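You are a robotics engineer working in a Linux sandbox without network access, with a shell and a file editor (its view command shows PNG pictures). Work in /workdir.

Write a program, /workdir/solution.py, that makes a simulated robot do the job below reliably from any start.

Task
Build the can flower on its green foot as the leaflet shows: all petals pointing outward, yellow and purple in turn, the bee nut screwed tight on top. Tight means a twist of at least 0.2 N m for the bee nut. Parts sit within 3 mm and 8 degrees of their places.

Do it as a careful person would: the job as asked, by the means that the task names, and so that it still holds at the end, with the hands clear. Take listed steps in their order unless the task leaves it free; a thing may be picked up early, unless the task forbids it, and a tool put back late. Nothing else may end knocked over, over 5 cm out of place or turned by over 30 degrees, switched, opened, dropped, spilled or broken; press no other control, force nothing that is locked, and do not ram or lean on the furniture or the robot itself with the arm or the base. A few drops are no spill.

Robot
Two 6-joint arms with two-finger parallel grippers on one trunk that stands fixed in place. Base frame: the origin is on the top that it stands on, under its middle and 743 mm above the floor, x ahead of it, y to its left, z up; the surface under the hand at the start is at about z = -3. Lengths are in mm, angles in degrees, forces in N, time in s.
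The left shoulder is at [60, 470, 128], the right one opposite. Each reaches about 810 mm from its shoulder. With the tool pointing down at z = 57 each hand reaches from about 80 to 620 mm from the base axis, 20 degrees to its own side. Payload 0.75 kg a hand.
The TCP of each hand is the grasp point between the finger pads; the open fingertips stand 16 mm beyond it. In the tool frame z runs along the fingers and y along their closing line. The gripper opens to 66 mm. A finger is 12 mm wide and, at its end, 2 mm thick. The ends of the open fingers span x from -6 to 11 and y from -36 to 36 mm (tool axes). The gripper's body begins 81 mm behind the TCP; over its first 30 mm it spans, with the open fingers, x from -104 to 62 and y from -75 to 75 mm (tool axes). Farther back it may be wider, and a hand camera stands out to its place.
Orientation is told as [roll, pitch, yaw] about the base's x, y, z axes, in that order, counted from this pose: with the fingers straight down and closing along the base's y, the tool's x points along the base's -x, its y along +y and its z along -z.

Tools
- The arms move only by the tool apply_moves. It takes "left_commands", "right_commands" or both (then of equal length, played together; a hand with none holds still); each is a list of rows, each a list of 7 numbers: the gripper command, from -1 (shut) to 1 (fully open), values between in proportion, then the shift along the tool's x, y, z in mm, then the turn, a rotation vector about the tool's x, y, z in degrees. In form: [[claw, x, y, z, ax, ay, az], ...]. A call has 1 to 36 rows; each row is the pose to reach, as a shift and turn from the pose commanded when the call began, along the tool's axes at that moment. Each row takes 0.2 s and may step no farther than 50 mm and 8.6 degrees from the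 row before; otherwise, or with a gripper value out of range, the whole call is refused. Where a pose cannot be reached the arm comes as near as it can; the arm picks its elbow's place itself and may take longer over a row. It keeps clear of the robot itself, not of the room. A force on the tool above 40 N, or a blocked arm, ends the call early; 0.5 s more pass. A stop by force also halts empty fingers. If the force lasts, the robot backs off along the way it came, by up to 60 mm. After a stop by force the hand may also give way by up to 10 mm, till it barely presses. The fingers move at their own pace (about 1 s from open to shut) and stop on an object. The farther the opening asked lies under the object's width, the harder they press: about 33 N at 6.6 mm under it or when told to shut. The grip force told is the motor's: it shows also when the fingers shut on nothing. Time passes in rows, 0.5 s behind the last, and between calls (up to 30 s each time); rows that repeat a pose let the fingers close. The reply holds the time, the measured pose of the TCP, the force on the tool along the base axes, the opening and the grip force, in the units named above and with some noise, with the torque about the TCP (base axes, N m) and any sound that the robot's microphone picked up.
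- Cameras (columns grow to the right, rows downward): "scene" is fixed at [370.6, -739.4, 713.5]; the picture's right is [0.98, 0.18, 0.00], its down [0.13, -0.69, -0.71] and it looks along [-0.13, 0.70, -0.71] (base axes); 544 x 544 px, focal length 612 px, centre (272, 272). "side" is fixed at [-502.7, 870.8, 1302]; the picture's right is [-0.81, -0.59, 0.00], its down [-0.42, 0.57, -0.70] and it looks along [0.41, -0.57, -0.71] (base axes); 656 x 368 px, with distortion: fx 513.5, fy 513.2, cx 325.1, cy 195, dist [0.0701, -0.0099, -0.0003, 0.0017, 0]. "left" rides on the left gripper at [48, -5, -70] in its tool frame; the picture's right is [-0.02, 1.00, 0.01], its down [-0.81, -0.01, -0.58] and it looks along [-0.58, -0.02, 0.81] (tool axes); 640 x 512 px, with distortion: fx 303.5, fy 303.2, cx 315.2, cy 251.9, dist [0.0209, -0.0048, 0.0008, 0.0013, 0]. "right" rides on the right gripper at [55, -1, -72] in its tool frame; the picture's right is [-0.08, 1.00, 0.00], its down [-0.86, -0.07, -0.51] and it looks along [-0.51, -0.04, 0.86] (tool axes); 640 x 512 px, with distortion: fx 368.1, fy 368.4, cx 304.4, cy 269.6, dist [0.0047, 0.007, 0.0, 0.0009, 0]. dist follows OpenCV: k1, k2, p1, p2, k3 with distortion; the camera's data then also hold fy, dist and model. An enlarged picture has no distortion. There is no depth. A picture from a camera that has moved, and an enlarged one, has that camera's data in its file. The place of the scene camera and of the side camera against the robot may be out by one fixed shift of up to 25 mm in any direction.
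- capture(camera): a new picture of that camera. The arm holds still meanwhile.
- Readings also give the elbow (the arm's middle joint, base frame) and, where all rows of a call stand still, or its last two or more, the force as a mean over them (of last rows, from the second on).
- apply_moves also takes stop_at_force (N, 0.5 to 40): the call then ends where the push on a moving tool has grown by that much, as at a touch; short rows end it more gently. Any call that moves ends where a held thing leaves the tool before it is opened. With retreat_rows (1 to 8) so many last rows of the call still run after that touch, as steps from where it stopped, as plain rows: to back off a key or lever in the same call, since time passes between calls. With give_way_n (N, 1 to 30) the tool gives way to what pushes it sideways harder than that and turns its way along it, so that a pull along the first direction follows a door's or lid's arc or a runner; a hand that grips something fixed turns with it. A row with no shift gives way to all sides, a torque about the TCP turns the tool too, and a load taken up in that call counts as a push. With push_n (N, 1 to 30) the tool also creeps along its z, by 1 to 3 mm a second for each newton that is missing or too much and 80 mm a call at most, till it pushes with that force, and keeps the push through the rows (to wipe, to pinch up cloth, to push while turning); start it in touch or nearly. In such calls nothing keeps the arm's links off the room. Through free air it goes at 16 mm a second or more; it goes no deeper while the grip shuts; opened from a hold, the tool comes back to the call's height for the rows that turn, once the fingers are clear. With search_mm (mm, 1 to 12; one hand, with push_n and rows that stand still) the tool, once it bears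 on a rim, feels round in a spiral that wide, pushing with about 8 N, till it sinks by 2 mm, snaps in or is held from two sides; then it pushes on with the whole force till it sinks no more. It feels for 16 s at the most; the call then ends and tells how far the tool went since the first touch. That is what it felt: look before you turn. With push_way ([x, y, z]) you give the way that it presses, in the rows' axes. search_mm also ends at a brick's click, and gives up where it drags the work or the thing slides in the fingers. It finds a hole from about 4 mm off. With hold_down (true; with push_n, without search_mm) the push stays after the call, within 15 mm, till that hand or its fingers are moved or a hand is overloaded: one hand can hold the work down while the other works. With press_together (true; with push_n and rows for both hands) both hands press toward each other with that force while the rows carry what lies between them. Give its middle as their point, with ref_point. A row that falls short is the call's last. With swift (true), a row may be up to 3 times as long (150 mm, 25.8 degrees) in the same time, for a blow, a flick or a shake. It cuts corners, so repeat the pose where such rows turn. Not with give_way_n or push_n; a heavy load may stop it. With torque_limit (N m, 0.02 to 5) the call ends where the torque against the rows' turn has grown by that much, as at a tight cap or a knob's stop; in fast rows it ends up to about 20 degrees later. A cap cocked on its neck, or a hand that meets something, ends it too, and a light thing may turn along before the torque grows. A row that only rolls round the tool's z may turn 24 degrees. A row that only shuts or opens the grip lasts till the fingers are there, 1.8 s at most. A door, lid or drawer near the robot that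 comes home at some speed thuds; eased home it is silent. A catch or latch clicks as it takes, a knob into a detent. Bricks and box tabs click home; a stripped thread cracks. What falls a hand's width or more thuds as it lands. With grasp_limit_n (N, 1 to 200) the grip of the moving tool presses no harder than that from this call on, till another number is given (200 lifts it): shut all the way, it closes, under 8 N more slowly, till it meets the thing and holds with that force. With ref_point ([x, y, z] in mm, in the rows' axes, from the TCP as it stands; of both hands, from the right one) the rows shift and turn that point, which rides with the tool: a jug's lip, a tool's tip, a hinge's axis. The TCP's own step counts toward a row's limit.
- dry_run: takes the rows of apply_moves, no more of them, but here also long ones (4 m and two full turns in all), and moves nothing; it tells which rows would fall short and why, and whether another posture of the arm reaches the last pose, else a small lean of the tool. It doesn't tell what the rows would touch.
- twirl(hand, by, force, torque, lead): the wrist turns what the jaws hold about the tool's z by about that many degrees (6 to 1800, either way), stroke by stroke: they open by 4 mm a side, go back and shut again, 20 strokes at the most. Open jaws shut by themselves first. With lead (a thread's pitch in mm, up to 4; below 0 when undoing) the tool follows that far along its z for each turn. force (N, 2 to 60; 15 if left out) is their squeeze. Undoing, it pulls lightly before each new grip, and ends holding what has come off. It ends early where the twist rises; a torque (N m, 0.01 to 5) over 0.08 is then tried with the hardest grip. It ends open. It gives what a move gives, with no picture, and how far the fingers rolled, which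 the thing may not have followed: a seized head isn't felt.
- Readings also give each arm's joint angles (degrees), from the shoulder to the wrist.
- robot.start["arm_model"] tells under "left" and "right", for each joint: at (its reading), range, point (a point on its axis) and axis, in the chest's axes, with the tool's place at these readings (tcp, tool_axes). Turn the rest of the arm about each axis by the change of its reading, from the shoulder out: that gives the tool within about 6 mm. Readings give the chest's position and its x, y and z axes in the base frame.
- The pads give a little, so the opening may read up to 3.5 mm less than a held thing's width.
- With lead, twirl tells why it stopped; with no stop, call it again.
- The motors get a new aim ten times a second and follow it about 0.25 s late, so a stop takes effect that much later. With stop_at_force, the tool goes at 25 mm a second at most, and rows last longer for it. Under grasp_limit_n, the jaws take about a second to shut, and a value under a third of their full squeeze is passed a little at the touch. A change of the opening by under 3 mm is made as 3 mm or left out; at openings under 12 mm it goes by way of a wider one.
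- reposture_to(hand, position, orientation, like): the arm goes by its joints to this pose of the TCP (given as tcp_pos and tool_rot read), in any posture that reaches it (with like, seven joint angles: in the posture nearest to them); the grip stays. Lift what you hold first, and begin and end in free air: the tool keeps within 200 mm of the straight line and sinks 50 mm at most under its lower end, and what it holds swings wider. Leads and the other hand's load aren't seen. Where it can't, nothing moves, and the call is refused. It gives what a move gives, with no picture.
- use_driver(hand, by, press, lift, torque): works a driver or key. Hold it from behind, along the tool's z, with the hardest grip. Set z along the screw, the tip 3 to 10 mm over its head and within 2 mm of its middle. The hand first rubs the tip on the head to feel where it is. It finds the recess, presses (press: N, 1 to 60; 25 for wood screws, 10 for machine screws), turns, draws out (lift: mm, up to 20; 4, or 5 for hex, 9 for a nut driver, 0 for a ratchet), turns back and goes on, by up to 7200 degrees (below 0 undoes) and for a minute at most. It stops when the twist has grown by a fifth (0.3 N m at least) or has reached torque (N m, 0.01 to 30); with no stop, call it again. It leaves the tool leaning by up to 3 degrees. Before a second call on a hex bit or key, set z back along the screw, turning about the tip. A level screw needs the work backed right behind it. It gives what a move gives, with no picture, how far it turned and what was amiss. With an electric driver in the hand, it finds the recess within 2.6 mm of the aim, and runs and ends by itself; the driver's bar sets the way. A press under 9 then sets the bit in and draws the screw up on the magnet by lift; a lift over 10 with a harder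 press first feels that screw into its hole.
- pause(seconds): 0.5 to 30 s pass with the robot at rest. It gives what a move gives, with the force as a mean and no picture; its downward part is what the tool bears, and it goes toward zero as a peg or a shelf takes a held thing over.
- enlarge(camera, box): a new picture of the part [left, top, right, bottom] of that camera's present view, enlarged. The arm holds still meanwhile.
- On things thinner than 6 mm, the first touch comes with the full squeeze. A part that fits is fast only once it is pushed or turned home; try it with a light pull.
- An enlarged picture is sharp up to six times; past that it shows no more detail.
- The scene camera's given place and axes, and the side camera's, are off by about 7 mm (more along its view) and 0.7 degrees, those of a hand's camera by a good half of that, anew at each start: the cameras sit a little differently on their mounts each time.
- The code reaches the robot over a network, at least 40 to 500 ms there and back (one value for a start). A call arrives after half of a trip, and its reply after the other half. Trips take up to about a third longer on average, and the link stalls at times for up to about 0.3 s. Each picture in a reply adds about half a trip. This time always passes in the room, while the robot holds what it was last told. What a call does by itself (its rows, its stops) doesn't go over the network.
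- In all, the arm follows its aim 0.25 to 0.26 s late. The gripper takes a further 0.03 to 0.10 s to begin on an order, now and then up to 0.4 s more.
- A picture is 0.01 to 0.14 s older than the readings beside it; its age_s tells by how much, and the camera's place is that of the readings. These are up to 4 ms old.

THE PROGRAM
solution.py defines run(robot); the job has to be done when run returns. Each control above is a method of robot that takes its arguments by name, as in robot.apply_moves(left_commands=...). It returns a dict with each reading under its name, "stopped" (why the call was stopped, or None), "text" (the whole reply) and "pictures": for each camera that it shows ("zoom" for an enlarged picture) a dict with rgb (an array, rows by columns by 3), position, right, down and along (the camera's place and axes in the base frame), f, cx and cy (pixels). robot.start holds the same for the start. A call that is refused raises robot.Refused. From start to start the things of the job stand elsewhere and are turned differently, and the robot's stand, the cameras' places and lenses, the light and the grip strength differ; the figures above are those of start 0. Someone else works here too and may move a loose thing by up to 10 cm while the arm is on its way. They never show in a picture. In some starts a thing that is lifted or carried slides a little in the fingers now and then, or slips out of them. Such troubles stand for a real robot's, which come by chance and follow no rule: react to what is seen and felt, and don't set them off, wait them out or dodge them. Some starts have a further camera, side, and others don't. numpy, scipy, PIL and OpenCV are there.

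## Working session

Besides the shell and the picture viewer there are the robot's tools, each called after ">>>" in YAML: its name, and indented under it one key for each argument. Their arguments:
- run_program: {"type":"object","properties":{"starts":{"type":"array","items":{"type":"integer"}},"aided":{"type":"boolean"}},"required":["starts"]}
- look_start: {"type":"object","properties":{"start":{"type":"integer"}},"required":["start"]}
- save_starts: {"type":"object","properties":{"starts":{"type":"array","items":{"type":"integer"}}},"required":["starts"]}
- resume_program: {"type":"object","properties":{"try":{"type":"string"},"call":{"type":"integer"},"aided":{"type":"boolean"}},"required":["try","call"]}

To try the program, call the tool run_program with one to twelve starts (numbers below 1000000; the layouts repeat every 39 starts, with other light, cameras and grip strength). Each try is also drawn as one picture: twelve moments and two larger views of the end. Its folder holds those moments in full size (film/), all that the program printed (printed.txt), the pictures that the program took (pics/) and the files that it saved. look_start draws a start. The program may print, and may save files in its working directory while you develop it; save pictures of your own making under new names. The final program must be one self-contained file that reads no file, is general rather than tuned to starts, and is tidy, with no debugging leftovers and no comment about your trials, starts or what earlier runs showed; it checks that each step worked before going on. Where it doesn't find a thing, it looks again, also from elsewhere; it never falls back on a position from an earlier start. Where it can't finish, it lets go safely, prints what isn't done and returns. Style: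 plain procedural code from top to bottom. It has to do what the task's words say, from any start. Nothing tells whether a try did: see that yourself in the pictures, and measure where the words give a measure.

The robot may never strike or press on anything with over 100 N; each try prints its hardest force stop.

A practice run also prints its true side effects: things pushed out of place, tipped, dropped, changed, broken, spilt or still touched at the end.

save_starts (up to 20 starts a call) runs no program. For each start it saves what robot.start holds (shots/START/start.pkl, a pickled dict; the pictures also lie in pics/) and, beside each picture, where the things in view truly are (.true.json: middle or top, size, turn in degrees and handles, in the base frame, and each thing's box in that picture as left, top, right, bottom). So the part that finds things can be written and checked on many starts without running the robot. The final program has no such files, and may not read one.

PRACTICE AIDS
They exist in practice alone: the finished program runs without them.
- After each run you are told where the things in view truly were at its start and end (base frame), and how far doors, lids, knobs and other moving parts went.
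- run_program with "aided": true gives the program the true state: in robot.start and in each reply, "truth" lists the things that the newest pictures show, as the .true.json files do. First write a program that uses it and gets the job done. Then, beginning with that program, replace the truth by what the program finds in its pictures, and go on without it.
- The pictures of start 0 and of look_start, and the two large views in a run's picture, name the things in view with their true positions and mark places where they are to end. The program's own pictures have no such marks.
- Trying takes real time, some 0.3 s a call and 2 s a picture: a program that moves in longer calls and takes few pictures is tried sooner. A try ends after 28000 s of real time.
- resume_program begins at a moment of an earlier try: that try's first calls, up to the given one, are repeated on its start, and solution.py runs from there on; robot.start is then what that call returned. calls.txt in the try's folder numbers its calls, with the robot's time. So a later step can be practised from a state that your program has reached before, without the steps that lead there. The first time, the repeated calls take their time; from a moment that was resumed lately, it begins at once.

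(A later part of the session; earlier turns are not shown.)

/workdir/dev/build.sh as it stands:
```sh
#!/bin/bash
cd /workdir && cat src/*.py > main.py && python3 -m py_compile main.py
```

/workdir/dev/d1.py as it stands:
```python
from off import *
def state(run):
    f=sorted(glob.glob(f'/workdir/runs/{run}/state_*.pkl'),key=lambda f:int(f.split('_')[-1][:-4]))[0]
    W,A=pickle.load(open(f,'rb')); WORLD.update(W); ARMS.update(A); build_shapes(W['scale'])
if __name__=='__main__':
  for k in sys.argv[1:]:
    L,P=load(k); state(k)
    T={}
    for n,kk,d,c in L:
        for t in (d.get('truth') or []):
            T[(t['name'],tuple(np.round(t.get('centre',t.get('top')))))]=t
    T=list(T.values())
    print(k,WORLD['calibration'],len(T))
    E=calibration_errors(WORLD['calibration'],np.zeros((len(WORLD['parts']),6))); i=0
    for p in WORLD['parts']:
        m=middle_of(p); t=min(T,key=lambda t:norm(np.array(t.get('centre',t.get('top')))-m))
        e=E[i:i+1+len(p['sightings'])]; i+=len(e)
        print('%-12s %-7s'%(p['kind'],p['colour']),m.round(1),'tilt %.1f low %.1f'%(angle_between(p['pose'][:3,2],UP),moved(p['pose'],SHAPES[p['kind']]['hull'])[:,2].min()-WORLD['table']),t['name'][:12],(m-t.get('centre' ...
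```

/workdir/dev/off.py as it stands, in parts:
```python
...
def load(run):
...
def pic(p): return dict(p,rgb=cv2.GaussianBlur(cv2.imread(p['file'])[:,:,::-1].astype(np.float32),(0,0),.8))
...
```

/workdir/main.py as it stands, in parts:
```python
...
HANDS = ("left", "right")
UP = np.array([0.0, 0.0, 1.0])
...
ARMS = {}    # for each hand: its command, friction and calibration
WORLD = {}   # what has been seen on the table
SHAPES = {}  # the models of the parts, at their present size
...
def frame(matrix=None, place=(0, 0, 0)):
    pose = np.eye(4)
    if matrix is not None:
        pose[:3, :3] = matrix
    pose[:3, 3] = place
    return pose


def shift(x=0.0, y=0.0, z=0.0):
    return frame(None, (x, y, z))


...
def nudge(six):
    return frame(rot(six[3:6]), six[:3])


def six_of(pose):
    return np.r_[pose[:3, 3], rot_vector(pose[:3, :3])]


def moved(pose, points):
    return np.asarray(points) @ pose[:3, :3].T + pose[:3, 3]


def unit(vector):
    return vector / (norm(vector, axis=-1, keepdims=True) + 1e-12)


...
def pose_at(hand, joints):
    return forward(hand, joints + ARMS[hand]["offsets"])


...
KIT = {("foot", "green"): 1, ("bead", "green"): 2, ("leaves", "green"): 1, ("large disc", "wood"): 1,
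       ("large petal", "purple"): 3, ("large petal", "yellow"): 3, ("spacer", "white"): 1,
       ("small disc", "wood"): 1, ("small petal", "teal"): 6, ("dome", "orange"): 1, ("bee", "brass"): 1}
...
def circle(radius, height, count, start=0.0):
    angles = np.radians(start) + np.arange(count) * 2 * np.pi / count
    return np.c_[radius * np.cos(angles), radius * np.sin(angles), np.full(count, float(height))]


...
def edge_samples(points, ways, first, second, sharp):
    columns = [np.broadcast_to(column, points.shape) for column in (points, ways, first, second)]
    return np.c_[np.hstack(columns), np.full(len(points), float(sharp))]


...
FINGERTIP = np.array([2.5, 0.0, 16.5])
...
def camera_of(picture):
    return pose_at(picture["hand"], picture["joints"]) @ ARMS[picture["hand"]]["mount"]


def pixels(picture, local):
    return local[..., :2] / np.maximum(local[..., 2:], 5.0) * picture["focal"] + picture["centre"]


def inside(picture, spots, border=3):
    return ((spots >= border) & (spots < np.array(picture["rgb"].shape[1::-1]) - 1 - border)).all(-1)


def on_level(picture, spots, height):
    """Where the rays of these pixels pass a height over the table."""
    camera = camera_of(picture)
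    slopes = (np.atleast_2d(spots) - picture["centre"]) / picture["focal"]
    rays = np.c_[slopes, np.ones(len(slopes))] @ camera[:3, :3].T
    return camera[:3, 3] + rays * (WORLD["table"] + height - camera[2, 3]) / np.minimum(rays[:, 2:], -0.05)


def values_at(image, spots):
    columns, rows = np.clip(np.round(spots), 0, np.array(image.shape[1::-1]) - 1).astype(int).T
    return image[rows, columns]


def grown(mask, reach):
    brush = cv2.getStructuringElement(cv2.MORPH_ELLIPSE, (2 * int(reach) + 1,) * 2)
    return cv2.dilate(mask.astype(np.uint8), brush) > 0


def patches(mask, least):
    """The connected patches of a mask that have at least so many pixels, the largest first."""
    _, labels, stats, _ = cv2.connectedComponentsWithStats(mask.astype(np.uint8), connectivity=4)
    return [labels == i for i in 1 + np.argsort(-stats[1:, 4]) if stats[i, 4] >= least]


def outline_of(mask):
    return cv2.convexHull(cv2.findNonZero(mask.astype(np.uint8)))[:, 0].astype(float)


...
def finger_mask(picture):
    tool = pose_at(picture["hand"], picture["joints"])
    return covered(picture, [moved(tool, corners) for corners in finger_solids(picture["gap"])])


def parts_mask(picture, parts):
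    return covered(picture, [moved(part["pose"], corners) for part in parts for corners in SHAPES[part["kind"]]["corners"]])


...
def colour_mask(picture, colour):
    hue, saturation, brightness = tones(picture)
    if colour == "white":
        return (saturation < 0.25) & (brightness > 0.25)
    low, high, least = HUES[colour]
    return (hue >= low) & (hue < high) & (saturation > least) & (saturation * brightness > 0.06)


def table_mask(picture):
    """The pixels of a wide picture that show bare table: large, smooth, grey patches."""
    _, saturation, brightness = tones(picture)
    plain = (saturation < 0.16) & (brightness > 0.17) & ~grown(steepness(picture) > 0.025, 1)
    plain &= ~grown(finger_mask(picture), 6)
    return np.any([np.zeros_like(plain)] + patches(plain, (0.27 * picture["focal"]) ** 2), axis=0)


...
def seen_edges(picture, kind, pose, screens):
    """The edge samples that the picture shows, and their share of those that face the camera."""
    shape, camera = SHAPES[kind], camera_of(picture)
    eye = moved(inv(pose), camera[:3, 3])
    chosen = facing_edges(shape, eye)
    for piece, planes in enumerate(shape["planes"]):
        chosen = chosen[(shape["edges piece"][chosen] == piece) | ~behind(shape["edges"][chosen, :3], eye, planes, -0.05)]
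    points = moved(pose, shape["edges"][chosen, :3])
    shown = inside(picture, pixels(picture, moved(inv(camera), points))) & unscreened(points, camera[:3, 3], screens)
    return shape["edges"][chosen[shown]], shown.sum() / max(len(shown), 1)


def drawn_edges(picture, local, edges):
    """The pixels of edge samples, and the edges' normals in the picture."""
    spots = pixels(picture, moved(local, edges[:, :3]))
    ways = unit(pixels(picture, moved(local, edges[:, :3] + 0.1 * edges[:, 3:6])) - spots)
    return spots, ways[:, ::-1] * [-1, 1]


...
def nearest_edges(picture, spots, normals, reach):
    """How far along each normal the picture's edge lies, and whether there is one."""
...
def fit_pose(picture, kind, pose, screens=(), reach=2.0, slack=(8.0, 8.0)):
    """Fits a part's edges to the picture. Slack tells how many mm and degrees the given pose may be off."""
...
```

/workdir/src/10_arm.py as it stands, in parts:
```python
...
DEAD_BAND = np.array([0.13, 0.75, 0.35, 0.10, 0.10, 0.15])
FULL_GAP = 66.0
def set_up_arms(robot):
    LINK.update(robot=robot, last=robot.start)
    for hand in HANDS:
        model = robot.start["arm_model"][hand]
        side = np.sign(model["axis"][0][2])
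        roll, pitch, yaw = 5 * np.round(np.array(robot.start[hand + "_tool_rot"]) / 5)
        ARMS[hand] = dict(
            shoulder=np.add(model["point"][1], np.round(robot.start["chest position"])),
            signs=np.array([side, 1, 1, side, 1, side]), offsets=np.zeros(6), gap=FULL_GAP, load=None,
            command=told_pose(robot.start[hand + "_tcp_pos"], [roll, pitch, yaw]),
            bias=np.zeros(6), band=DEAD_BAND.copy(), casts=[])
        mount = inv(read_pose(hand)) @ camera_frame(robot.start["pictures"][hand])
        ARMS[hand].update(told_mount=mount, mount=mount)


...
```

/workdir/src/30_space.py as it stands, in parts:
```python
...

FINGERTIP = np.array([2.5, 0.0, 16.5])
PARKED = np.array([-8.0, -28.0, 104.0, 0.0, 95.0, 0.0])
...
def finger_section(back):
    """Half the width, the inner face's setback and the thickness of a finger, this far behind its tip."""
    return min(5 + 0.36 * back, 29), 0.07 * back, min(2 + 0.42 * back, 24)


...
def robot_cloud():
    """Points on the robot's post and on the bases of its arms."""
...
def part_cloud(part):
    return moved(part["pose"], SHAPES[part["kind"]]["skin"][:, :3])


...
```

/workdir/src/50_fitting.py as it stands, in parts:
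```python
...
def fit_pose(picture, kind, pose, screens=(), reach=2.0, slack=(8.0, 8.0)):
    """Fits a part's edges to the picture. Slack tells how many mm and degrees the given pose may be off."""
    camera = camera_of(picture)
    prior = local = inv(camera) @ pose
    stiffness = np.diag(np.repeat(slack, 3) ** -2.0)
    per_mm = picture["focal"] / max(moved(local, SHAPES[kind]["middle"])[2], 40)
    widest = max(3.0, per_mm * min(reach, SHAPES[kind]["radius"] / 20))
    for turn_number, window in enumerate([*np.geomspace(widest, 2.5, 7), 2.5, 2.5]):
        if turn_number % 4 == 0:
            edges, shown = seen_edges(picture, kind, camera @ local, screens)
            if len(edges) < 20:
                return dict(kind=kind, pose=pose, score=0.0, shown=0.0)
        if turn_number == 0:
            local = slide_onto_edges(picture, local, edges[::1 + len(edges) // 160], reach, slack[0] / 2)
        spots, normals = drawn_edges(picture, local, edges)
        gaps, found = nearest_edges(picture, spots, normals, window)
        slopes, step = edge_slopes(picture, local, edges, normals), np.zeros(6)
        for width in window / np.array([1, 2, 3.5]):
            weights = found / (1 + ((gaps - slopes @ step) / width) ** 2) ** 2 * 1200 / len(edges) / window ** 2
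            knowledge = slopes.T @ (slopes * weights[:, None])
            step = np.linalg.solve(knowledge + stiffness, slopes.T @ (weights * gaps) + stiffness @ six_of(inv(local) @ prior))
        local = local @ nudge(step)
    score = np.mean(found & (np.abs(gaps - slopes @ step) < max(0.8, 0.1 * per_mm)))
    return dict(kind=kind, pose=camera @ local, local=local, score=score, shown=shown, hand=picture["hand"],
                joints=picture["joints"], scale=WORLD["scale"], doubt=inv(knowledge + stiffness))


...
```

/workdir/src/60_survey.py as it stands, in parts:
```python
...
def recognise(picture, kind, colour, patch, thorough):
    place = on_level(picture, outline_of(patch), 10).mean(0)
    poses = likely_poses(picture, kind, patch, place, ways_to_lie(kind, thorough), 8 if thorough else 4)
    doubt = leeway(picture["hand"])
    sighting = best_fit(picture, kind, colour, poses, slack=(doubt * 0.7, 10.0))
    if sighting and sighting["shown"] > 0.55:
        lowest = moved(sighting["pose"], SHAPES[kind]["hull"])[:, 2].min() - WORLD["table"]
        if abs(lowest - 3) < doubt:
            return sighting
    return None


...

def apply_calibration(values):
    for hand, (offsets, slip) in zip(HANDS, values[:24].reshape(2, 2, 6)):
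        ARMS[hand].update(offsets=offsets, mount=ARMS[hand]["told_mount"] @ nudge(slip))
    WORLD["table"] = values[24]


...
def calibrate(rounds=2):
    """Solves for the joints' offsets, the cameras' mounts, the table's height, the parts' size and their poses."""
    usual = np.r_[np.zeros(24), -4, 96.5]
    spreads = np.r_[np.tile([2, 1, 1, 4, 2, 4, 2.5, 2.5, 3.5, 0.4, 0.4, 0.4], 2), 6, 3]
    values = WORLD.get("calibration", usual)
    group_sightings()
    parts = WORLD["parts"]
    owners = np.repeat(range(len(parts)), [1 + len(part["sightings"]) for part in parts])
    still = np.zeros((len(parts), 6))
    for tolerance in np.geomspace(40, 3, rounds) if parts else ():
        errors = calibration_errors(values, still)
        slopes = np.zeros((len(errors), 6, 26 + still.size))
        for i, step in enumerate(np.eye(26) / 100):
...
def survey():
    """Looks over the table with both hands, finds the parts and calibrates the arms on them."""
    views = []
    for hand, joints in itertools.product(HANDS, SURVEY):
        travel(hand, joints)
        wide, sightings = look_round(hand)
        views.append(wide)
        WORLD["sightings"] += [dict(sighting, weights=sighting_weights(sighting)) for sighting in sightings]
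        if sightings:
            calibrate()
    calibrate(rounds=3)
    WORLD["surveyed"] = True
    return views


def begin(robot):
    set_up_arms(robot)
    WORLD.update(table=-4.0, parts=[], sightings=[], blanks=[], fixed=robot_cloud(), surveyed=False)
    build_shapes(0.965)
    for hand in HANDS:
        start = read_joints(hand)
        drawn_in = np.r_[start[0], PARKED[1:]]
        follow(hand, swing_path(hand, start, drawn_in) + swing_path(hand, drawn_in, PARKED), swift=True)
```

```bash
cd /workdir/dev && cat > d6.py <<'E'
from d1 import *
def fing(x):
    E=[]
    for s in (-1,1):
        y=s*(33+x[3]); a=np.array([x[0],y,x[2]]); b=np.array([x[1],y,x[2]])
        for u,v in ((a+[-x[4]*8,s*.07*8,-8],a),(a,b),(b,b+[x[5]*8,s*.07*8,-8])):
            E.append(edge_samples(np.linspace(u,v,12)[2:-2],unit(v-u),UP,-UP,True))
    return np.vstack(E)
x0=np.array([-3.5,6.5,16.5,0,.36,.36])
D=[]
for k in sys.argv[1:]:
    L,P=load(k); state(k)
    for h in HANDS:
        E=fing(x0); SHAPES['fingers']={'edges':E,'edges piece':np.zeros(len(E)),'planes':[],'middle':FINGERTIP,'radius':35}
        R=[]
        for p in [p for p in P if p['hand']==h and p['box']==[0,0,640,512]]:
            p=pic(p); t=pose_at(h,p['joints']); s=fit_pose(p,'fingers',t,reach=5,slack=(6,.01)); s=fit_pose(p,'fingers',s['pose'],reach=1,slack=(3,.01))
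            R.append((s['score'],six_of(inv(t)@s['pose'])[:3],p,s))
        sc,d,p,s=max(R,key=lambda r:r[0]); print(k,h,np.round([r[0] for r in R],2),d,np.std([r[1] for r in R],0),[r[2]['gap'] for r in R][:4])
        uv,n=drawn_edges(p,s['local'],E); g,f=nearest_edges(p,uv,n,2.5); D.append((p,ARMS[h]['mount'].copy(),uv+n*g[:,None],n,f))
def res(x):
    E=fing(x); return np.concatenate([((pixels(p,moved(inv(m),E[:,:3]+d))-uv)*n).sum(1)*f/.2 for (p,m,uv,n,f),d in zip(D,x[6:].reshape(-1,3))]+[x[6:]/1.,[x[3]/.01]])
r=least_squares(res,np.r_[x0,np.zeros(3*len(D))],loss='soft_l1'); print(r.x[:6]); print(r.x[6:].reshape(-1,3)); print((r.fun[:48*len(D)].reshape(-1,48)*.2).mean(0), (r.fun[:48*len(D)]*.2).std())
E
export OMP_NUM_THREADS=1; time python3 d6.py 015_start{0,38,15,22,9,29}
```

```text
015_start0 left [0.81 0.81 0.83 0.79 0.83 0.77 0.81 0.81] [ 2.37 -0.14  0.35] [0.03 0.02 0.03] [66.0, 66.0, 66.0, 66.0]
015_start0 right [0.79 0.83 0.81 0.83 0.81 0.81 0.83 0.77] [1.3  0.1  2.06] [0.02 0.01 0.05] [66.0, 66.0, 66.0, 66.0]
015_start38 left [0.9  0.92 0.85 0.75 0.92 0.83 0.83 0.83] [ 1.92 -0.32 -0.12] [0.07 0.02 0.04] [66.0, 66.0, 66.0, 66.0]
015_start38 right [0.81 0.79 0.88 0.81 0.79 0.81 0.77 0.79] [ 2.61 -0.04 -1.14] [0.07 0.01 0.08] [66.0, 66.0, 66.0, 66.0]
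015_start15 left [1.   0.92 0.92 1.   1.   0.98 0.94 1.  ] [ 3.05 -0.23 -0.51] [0.04 0.02 0.03] [65.9, 65.9, 65.9, 65.9]
015_start15 right [0.98 0.96 0.81 0.94 0.96 0.94 0.92 0.92] [ 2.89  1.17 -0.23] [0.02 0.02 0.03] [65.9, 65.9, 65.9, 65.9]
015_start22 left [0.81 0.83 0.96 0.81 0.85 0.79 0.83 0.83] [ 2.73 -0.7   0.27] [0.06 0.03 0.07] [66.1, 66.1, 66.1, 66.1]
015_start22 right [0.98 0.98 0.98 1.   1.   0.9  1.   1.  ] [ 3.04  0.3  -0.12] [0.02 0.01 0.01] [66.1, 66.1, 66.1, 66.1]
015_start9 left [0.96 0.92 0.98 0.98 0.98 0.98 0.98 0.98] [ 2.12 -0.04  0.21] [0.01 0.01 0.03] [66.1, 66.1, 66.1, 66.1]
015_start9 right [0.69 0.71 0.83 0.77 0.79 0.69 0.77 0.69] [ 1.26  0.99 -0.82] [0.5  0.19 0.86] [66.1, 66.1, 66.1, 66.1]
015_start29 left [1.   0.98 0.92 1.   1.   1.   1.   1.  ] [ 0.82 -0.89  1.34] [0.01 0.01 0.03] [66.0, 66.0, 66.0, 66.0]
015_start29 right [0.96 1.   0.92 1.   0.96 0.96 0.96 1.  ] [ 1.71  0.35 -0.06] [0.02 0.02 0.03] [66.0, 66.0, 66.0, 66.0]
[-1.54  8.73 16.53  0.    0.3   0.35]
[[ 0.21 -0.16  0.3 ]
 [-0.86  0.13  2.15]
 [-0.28 -0.33 -0.14]
 [ 0.41 -0.04 -1.18]
 [ 0.85 -0.23 -0.53]
 [ 0.71  1.17 -0.25]
 [ 0.54 -0.72  0.23]
 [ 0.84  0.31 -0.15]
 [-0.08 -0.04  0.19]
 [-0.96  0.97 -0.68]
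 [-1.37 -0.89  1.3 ]
 [-0.48  0.34 -0.08]]
[ 0.03 -0.05 -0.01  0.01 -0.01  0.01  0.01  0.02 -0.07 -0.07 -0.06 -0.   -0.01  0.01  0.    0.03  0.08 -0.1  -0.1  -0.44 -0.43 -0.4  -0.09 -0.36  0.01  0.03  0.02  0.04  0.04  0.02  0.02  0.    0.14
  0.14  0.16  0.22  0.22  0.17  0.16 -0.14 -0.21 -0.02  0.06  0.1  -0.01 -0.05 -0.14 -0.3 ] 0.5433140036950269
real	0m3.457s
user	0m3.340s
sys	0m0.088s
```

```bash
cd /workdir/dev && sed -i 's/(b,b+\[x\[5\]\*8,s\*.07\*8,-8\])/(b+[0,s*2,0],b+[x[5]*8,s*(2+.49*8),-8])/; s/x0=np.array(\[-3.5,6.5,16.5,0,.36,.36\])/x0=np.array([-1.5,8.7,16.5,0,.3,.33])/' d6.py && export OMP_NUM_THREADS=1; time python3 d6.py 015_start{0,38,15,22,9,29} | cut -c1-150
```

```text
015_start0 left [0.75 0.6  0.73 0.65 0.6  0.6  0.62 0.58] [-0.05 -0.15  0.18] [0.03 0.02 0.05] [66.0, 66.0, 66.0, 66.0]
015_start0 right [0.56 0.77 0.58 0.6  0.56 0.6  0.62 0.6 ] [-1.12  0.08  1.93] [0.11 0.03 0.03] [66.0, 66.0, 66.0, 66.0]
015_start38 left [0.67 0.6  0.62 0.58 0.6  0.65 0.75 0.58] [-0.41 -0.28 -0.23] [0.17 0.03 0.04] [66.0, 66.0, 66.0, 66.0]
015_start38 right [0.65 0.65 0.58 0.58 0.65 0.62 0.88 0.62] [ 0.35 -0.09 -1.02] [0.42 0.26 0.59] [66.0, 66.0, 66.0, 66.0]
015_start15 left [0.81 0.85 0.77 0.85 0.85 0.83 0.83 0.81] [ 0.27 -0.22 -0.68] [0.1  0.04 0.05] [65.9, 65.9, 65.9, 65.9]
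015_start15 right [0.62 0.62 0.69 0.69 0.6  0.65 0.67 0.67] [ 0.14  1.04 -0.26] [0.14 0.05 0.08] [65.9, 65.9, 65.9, 65.9]
015_start22 left [0.6  0.77 0.6  0.65 0.6  0.62 0.62 0.6 ] [ 0.14 -0.75 -0.09] [0.11 0.05 0.09] [66.1, 66.1, 66.1, 66.1]
015_start22 right [0.67 0.65 0.67 0.69 0.67 0.67 0.73 0.67] [-0.08  0.38 -0.32] [0.11 0.02 0.03] [66.1, 66.1, 66.1, 66.1]
015_start9 left [0.56 0.73 0.6  0.58 0.58 0.6  0.56 0.56] [-0.43 -0.04  0.05] [0.14 0.02 0.05] [66.1, 66.1, 66.1, 66.1]
015_start9 right [0.52 0.58 0.54 0.52 0.56 0.56 0.62 0.56] [-2.25  0.51  0.1 ] [0.44 0.08 0.09] [66.1, 66.1, 66.1, 66.1]
015_start29 left [0.62 0.58 0.56 0.73 0.56 0.75 0.56 0.75] [-1.65 -0.91  1.24] [0.06 0.03 0.06] [66.0, 66.0, 66.0, 66.0]
015_start29 right [0.71 0.6  0.58 0.62 0.73 0.67 0.67 0.75] [-0.67  0.35 -0.07] [0.18 0.03 0.02] [66.0, 66.0, 66.0, 66.0]
[-1.54  8.25 16.6   0.    0.3   0.26]
[[ 0.32 -0.16  0.19]
 [-0.76  0.09  2.02]
 [-0.2  -0.28 -0.19]
 [ 0.77 -0.09 -0.92]
 [ 0.79 -0.22 -0.6 ]
 [ 0.68  1.12 -0.27]
 [ 0.5  -0.78 -0.08]
 [ 0.5   0.31 -0.36]
 [-0.21 -0.04  0.05]
 [-1.88  0.55  0.11]
 [-1.34 -0.91  1.29]
 [-0.32  0.33  0.03]]
[ 0.03  0.01 -0.04 -0.   -0.04 -0.2  -0.16  0.02 -0.13 -0.09 -0.05 -0.07  0.04  0.04  0.06  0.01 -0.21 -0.08 -0.2  -0.1  -0.15 -0.36 -0.4  -0.64  0.  
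  0.01 -0.   -0.02 -0.01  0.   -0.05 -0.08 -0.18 -0.19 -0.16 -0.28  0.36  0.34  0.32  0.27] 0.6783384543200243
real	0m3.407s
user	0m3.332s
sys	0m0.076s
```

```bash
cd /workdir
python3 - <<'E'
import re
def sub(f,a,b):
    s=open(f).read(); assert a in s,(f,a); open(f,'w').write(s.replace(a,b))
sub('src/30_space.py','FINGERTIP = np.array([2.5, 0.0, 16.5])','FINGERTIP = np.array([3.6, 0.0, 16.5])')
sub('src/30_space.py','return min(5 + 0.36 * back, 29)','return min(5.1 + 0.35 * back, 29)')
sub('src/50_fitting.py','stiffness = np.diag(np.repeat(slack, 3) ** -2.0)','stiffness = np.diag(np.repeat(slack, 6 // len(slack)) ** -2.0)')
sub('src/10_arm.py','bias=np.zeros(6), band=DEAD_BAND.copy(), casts=[])','bias=np.zeros(6), band=DEAD_BAND.copy(), casts=[], finger_score=0.0)')
sub('src/10_arm.py','ARMS[hand].update(told_mount=mount, mount=mount)','ARMS[hand].update(told_mount=mount, sighted_mount=mount, mount=mount)')
sub('src/60_survey.py','mount=ARMS[hand]["told_mount"] @ nudge(slip))','mount=nudge(slip) @ ARMS[hand]["sighted_mount"])')
sub('src/60_survey.py','''    spreads = np.r_[np.tile([2, 1, 1, 4, 2, 4, 2.5, 2.5, 3.5, 0.4, 0.4, 0.4], 2), 6, 3]
''','''    slips = [0.15 if ARMS[hand]["finger_score"] else 4.0 for hand in HANDS]
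    spreads = np.r_[np.ravel([[2, 1, 1, 4, 2, 4, slip, slip, slip, 0.4, 0.4, 0.4] for slip in slips]), 6, 3]
''')
sub('src/60_survey.py','''def apply_calibration(values):''','''def fingertip_shape():
    """The edges round the tips of the open fingers, in the tool frame."""
    edges = []
    for side in (-1, 1):
        rim = FINGERTIP + [0, side * FULL_GAP / 2, 0] + np.array(
            [[-7.5, 0.56 * side, -8], [-5.1, 0, 0], [5.1, 0, 0], [8.05, 0.56 * side, -8]])
        edges += [edge_samples(np.linspace(a, b, 12)[2:-2], unit(b - a), UP, -UP, True) for a, b in zip(rim, rim[1:])]
    return dict(edges=np.vstack(edges), planes=[], middle=FINGERTIP, radius=35.0)


def sight_fingers(picture):
    """Finds how a camera sits on its hand from where it sees the open fingertips."""
    arm = ARMS[picture["hand"]]
    for depth in (-8, 0, 8):
        sighting = dict(pose=camera_of(picture) @ shift(z=depth) @ inv(arm["told_mount"]))
        for reach in (9, 1):
            sighting = fit_pose(picture, "fingertips", sighting["pose"], reach=reach, slack=(6.0, 0.01))
        if sighting["score"] > max(arm["finger_score"], 0.7):
            arm.update(finger_score=sighting["score"], sighted_mount=inv(sighting["local"]))


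def apply_calibration(values):''')
sub('src/60_survey.py','''        views.append(wide)
''','''        views.append(wide)
        sight_fingers(wide)
''')
sub('src/60_survey.py','''    WORLD["surveyed"] = True
    return views
''','''    ranked = sorted(WORLD["parts"], key=lambda part: -sum(sighting["score"] ** 2 for sighting in part["sightings"]))
    ranked = [part for part in ranked if -6 < lowest_point(part) < 25]
    WORLD["parts"] = [part for sort, count in KIT.items()
                      for part in [part for part in ranked if sort == (part["kind"], part["colour"])][:count]]
    WORLD["surveyed"] = True
    map_table(views)
''')
sub('src/60_survey.py','''    if sighting and sighting["shown"] > 0.55:
        lowest = moved(sighting["pose"], SHAPES[kind]["hull"])[:, 2].min() - WORLD["table"]
        if abs(lowest - 3) < doubt:
            return sighting
    return None
''','''    return sighting if sighting and sighting["shown"] > 0.55 and abs(lowest_point(sighting) - 5) < doubt else None


def lowest_point(part):
    return moved(part["pose"], SHAPES[part["kind"]]["hull"])[:, 2].min() - WORLD["table"]
''')
E
cat > src/55_map.py <<'E'
# ---------------------------------------------------------------- a map of what else stands on the table

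CELL = 5.0
GRID = np.stack(np.meshgrid(np.arange(-30, 760, CELL), np.arange(-640, 820, CELL), indexing="ij"), -1)
LEVELS = (0, 7, 13, 20, 28, 38, 50, 65, 85, 110, 140, 180)
TALL = 280.0
RACK_HEIGHT = 13


def rack_mask(picture):
    """The pixels of the low wooden racks."""
    mask = np.zeros(picture["rgb"].shape[:2], np.uint8)
    for patch in patches(colour_mask(picture, "wood"), 400):
        outline = outline_of(patch)
        width, length = sorted(cv2.minAreaRect(np.float32(on_level(picture, outline, RACK_HEIGHT)[:, :2]))[1])
        if width < 45 and length > 2.2 * width + 10:
            cv2.fillConvexPoly(mask, outline.astype(np.int32), 1)
    return grown(mask, 6)


def map_table(pictures):
    """Lowers the map's heights to where these wide pictures look through to the table, a rack or a part."""
    heights, seen = WORLD["heights"], WORLD["seen"]
    parts = [part for part in WORLD["parts"] if part["state"] in ("loose", "built")]
    for picture in pictures:
        back, open_view = inv(camera_of(picture)), ~grown(finger_mask(picture), 8)
        floor = np.select([grown(table_mask(picture), 2), rack_mask(picture), grown(parts_mask(picture, parts), 9)],
                          [0, RACK_HEIGHT, 0], TALL)
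        for level in LEVELS:
            spots = pixels(picture, moved(back, np.dstack([GRID, np.full(seen.shape, WORLD["table"] + level)])))
            shown = inside(picture, spots)
            shown[shown] = values_at(open_view, spots[shown])
            seen |= shown & (level == 0)
            shown[shown] = values_at(floor, spots[shown]) <= level
            heights[shown & (heights > level)] = level
    tops = heights * seen
    rims = cv2.erode(tops, np.ones((3, 3)))
    clouds = [np.c_[GRID[tops > 0], tops[tops > 0]]]
    for level in np.arange(5, TALL, 7):
        walls = (rims < level) & (level < tops)
        clouds.append(np.c_[GRID[walls], np.full(walls.sum(), level)])
    WORLD["fixed"] = np.vstack([robot_cloud(), np.vstack(clouds) + UP * WORLD["table"]])


E
sed -i 's/fixed=robot_cloud(), surveyed=False)/fixed=robot_cloud(), surveyed=False,\n                 heights=np.full(GRID.shape[:2], TALL), seen=np.zeros(GRID.shape[:2], bool))/' src/60_survey.py
dev/build.sh
cat > dev/d7.py <<'E'
from d1 import *
def mapim():
    t=WORLD['heights']; im=cv2.applyColorMap(np.uint8(np.sqrt(t/TALL)*255),cv2.COLORMAP_JET); im[t==0]=230; im[~WORLD['seen']]=120
    im=cv2.resize(im[::-1,::-1],None,fx=2.7,fy=2.7,interpolation=cv2.INTER_NEAREST)
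    for p in WORLD['parts']:
        for x,y,z in part_cloud(p)[::3]: cv2.circle(im,(int((817.5-y)/5*2.7),int((757.5-x)/5*2.7)),1,(0,0,0),-1)
    return im
def remap(k):
    L,P=load(k); state(k); WORLD['parts']=[p for p in WORLD['parts'] if lowest_point(p)>-6]
    WORLD.update(heights=np.full(GRID.shape[:2], TALL), seen=np.zeros(GRID.shape[:2], bool))
    t=time.time(); map_table([pic(p) for p in P if p['box']==[0,0,640,512]][:16]); print(time.time()-t,len(WORLD['fixed']))
if __name__=='__main__':
    ims=[]
    for k in sys.argv[1:]: remap(k); ims.append(mapim())
    cv2.imwrite('/workdir/view/a.png',np.vstack([np.hstack(ims[i:i+2]) for i in range(0,len(ims),2)]))
E
cd dev; export OMP_NUM_THREADS=1; python3 d7.py 015_start{0,38,15,22,9,29}; python3 mont.py /workdir/view/b.png 3 530 ../shots/{0,38,15,22,9,29}/pics/000_scene.png
```

```text
1.1963272094726562 55859
1.1213865280151367 83222
1.1900529861450195 57701
1.2223641872406006 66753
1.1144132614135742 72038
1.1213698387145996 64319
```

View /workdir/view/a.png

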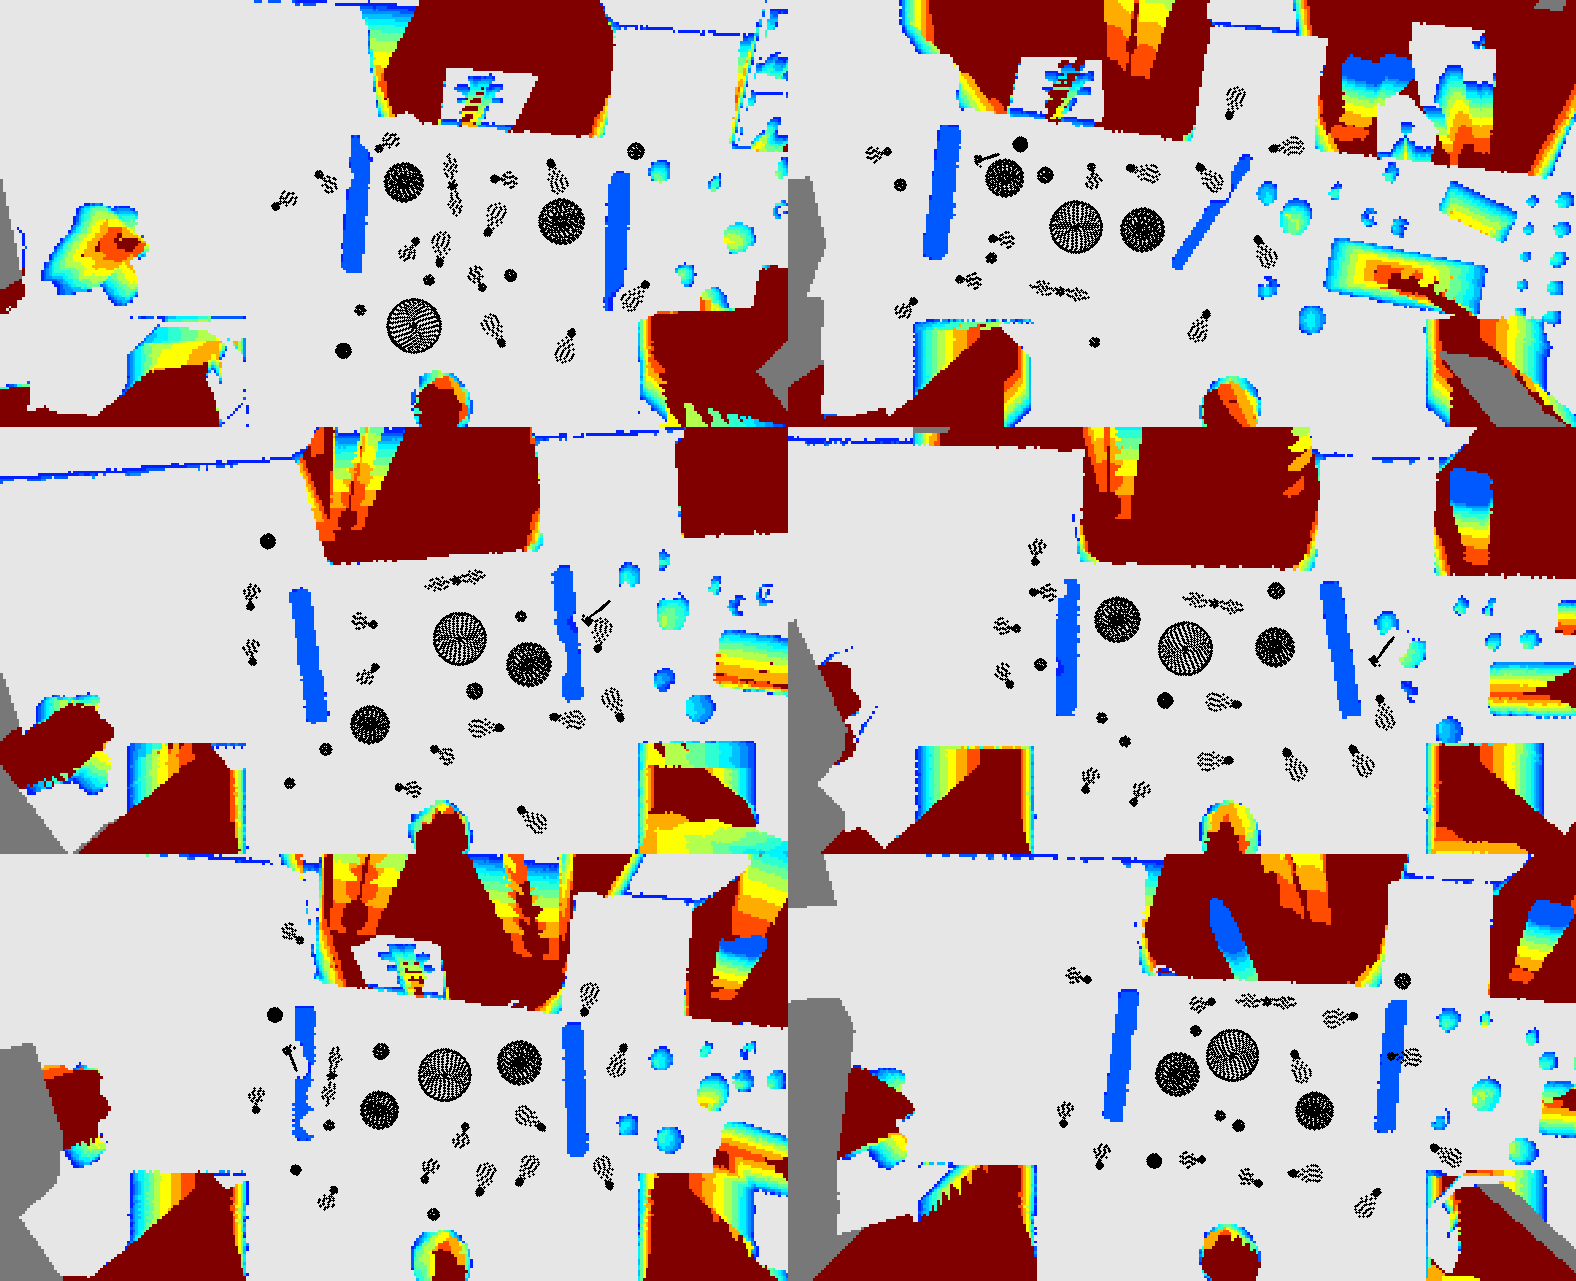

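View /workdir/view/b.png

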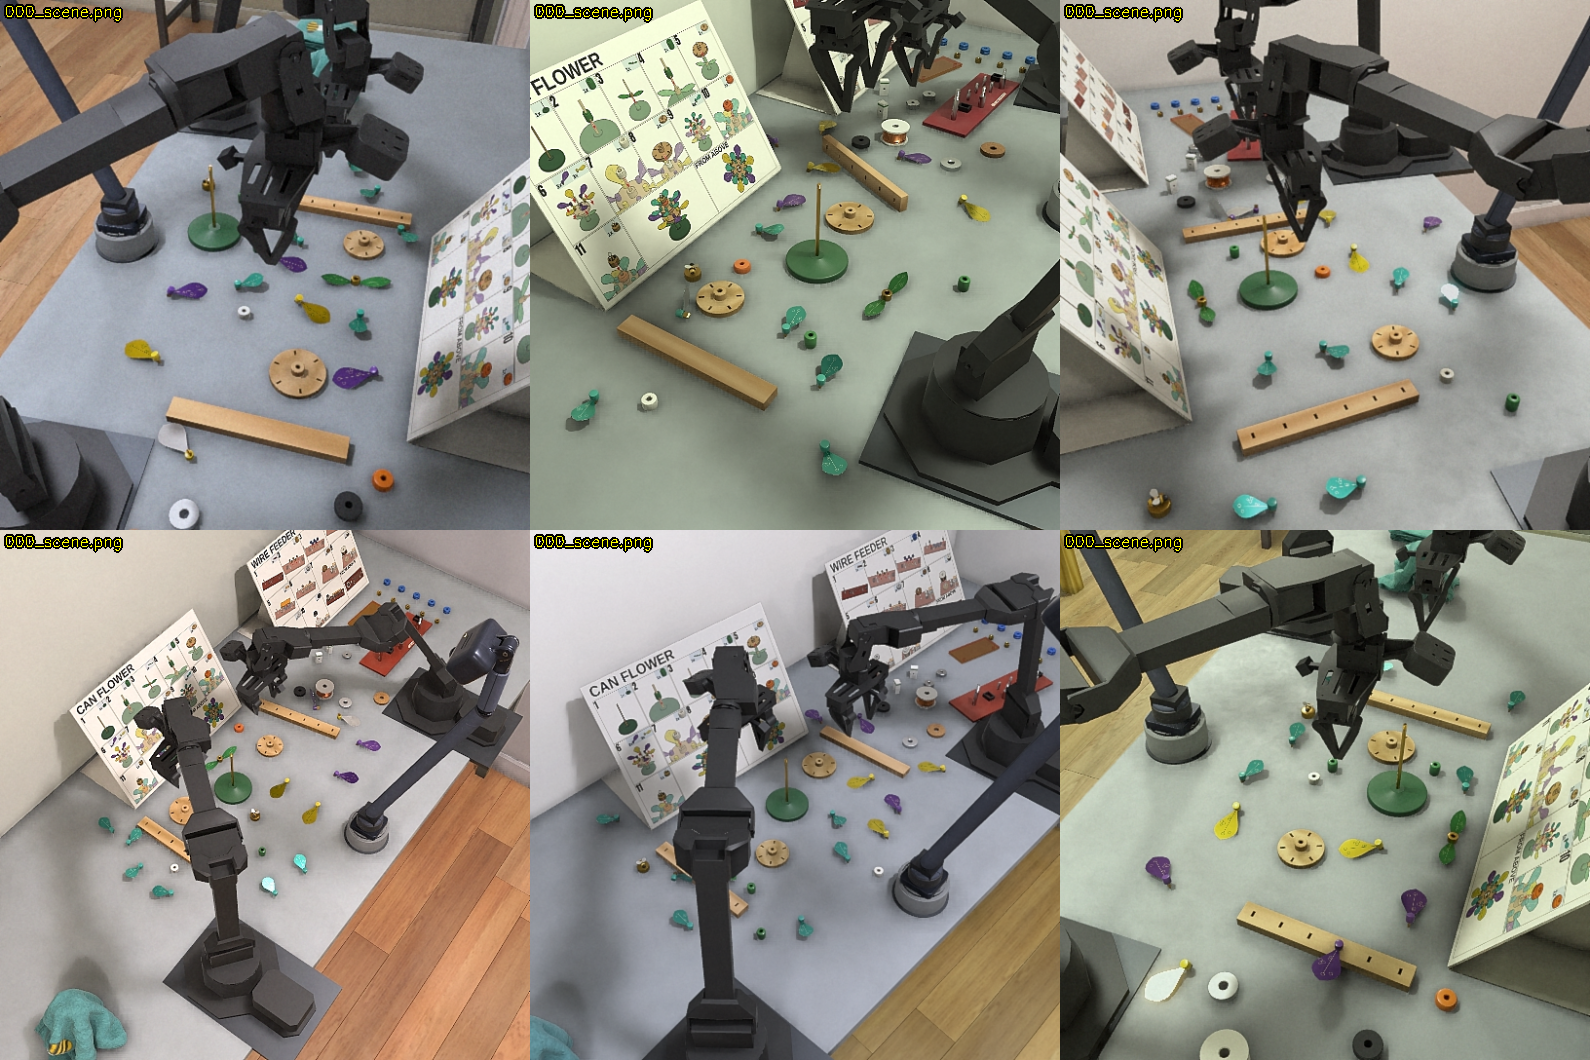

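```bash
cd /workdir/dev && cat > d8.py <<'E'
from d7 import *
ims=[]
for k in sys.argv[1:]:
    L,P=load(k); state(k); parts=WORLD['parts']
    A=np.zeros(GRID.shape[:2]);B=A.copy(); C=A.copy(); wide=[]
    for p in [pic(p) for p in P if p['box']==[0,0,640,512]][:16]:
        back, ov = inv(camera_of(p)), ~grown(finger_mask(p), 8)&~grown(parts_mask(p, parts), 9); tm=table_mask(p)
        spots = pixels(p, moved(back, np.dstack([GRID, np.full(A.shape, WORLD["table"])])))
        sh=inside(p,spots); sh[sh]=values_at(ov,spots[sh]); A+=sh; sh[sh]=values_at(grown(tm,2),spots[sh]); B+=sh
        im=bgr(p); im[tm]=im[tm]*[1,.7,.7]; wide.append(cv2.resize(im,(400,320)))
    im=cv2.applyColorMap(np.uint8((1-B/np.maximum(A,1))*255),cv2.COLORMAP_JET); im[A==0]=120
    ims.append(cv2.resize(im[::-1,::-1],None,fx=2.7,fy=2.7,interpolation=cv2.INTER_NEAREST))
    if len(ims)==1: cv2.imwrite('/workdir/view/b.png',np.vstack([np.hstack(wide[i:i+4]) for i in range(0,16,4)]))
cv2.imwrite('/workdir/view/a.png',np.vstack([np.hstack(ims[i:i+2]) for i in range(0,len(ims),2)]))
E
export OMP_NUM_THREADS=1; python3 d8.py 015_start{0,38,15,22,9,29}
```

```text
(no output)
```

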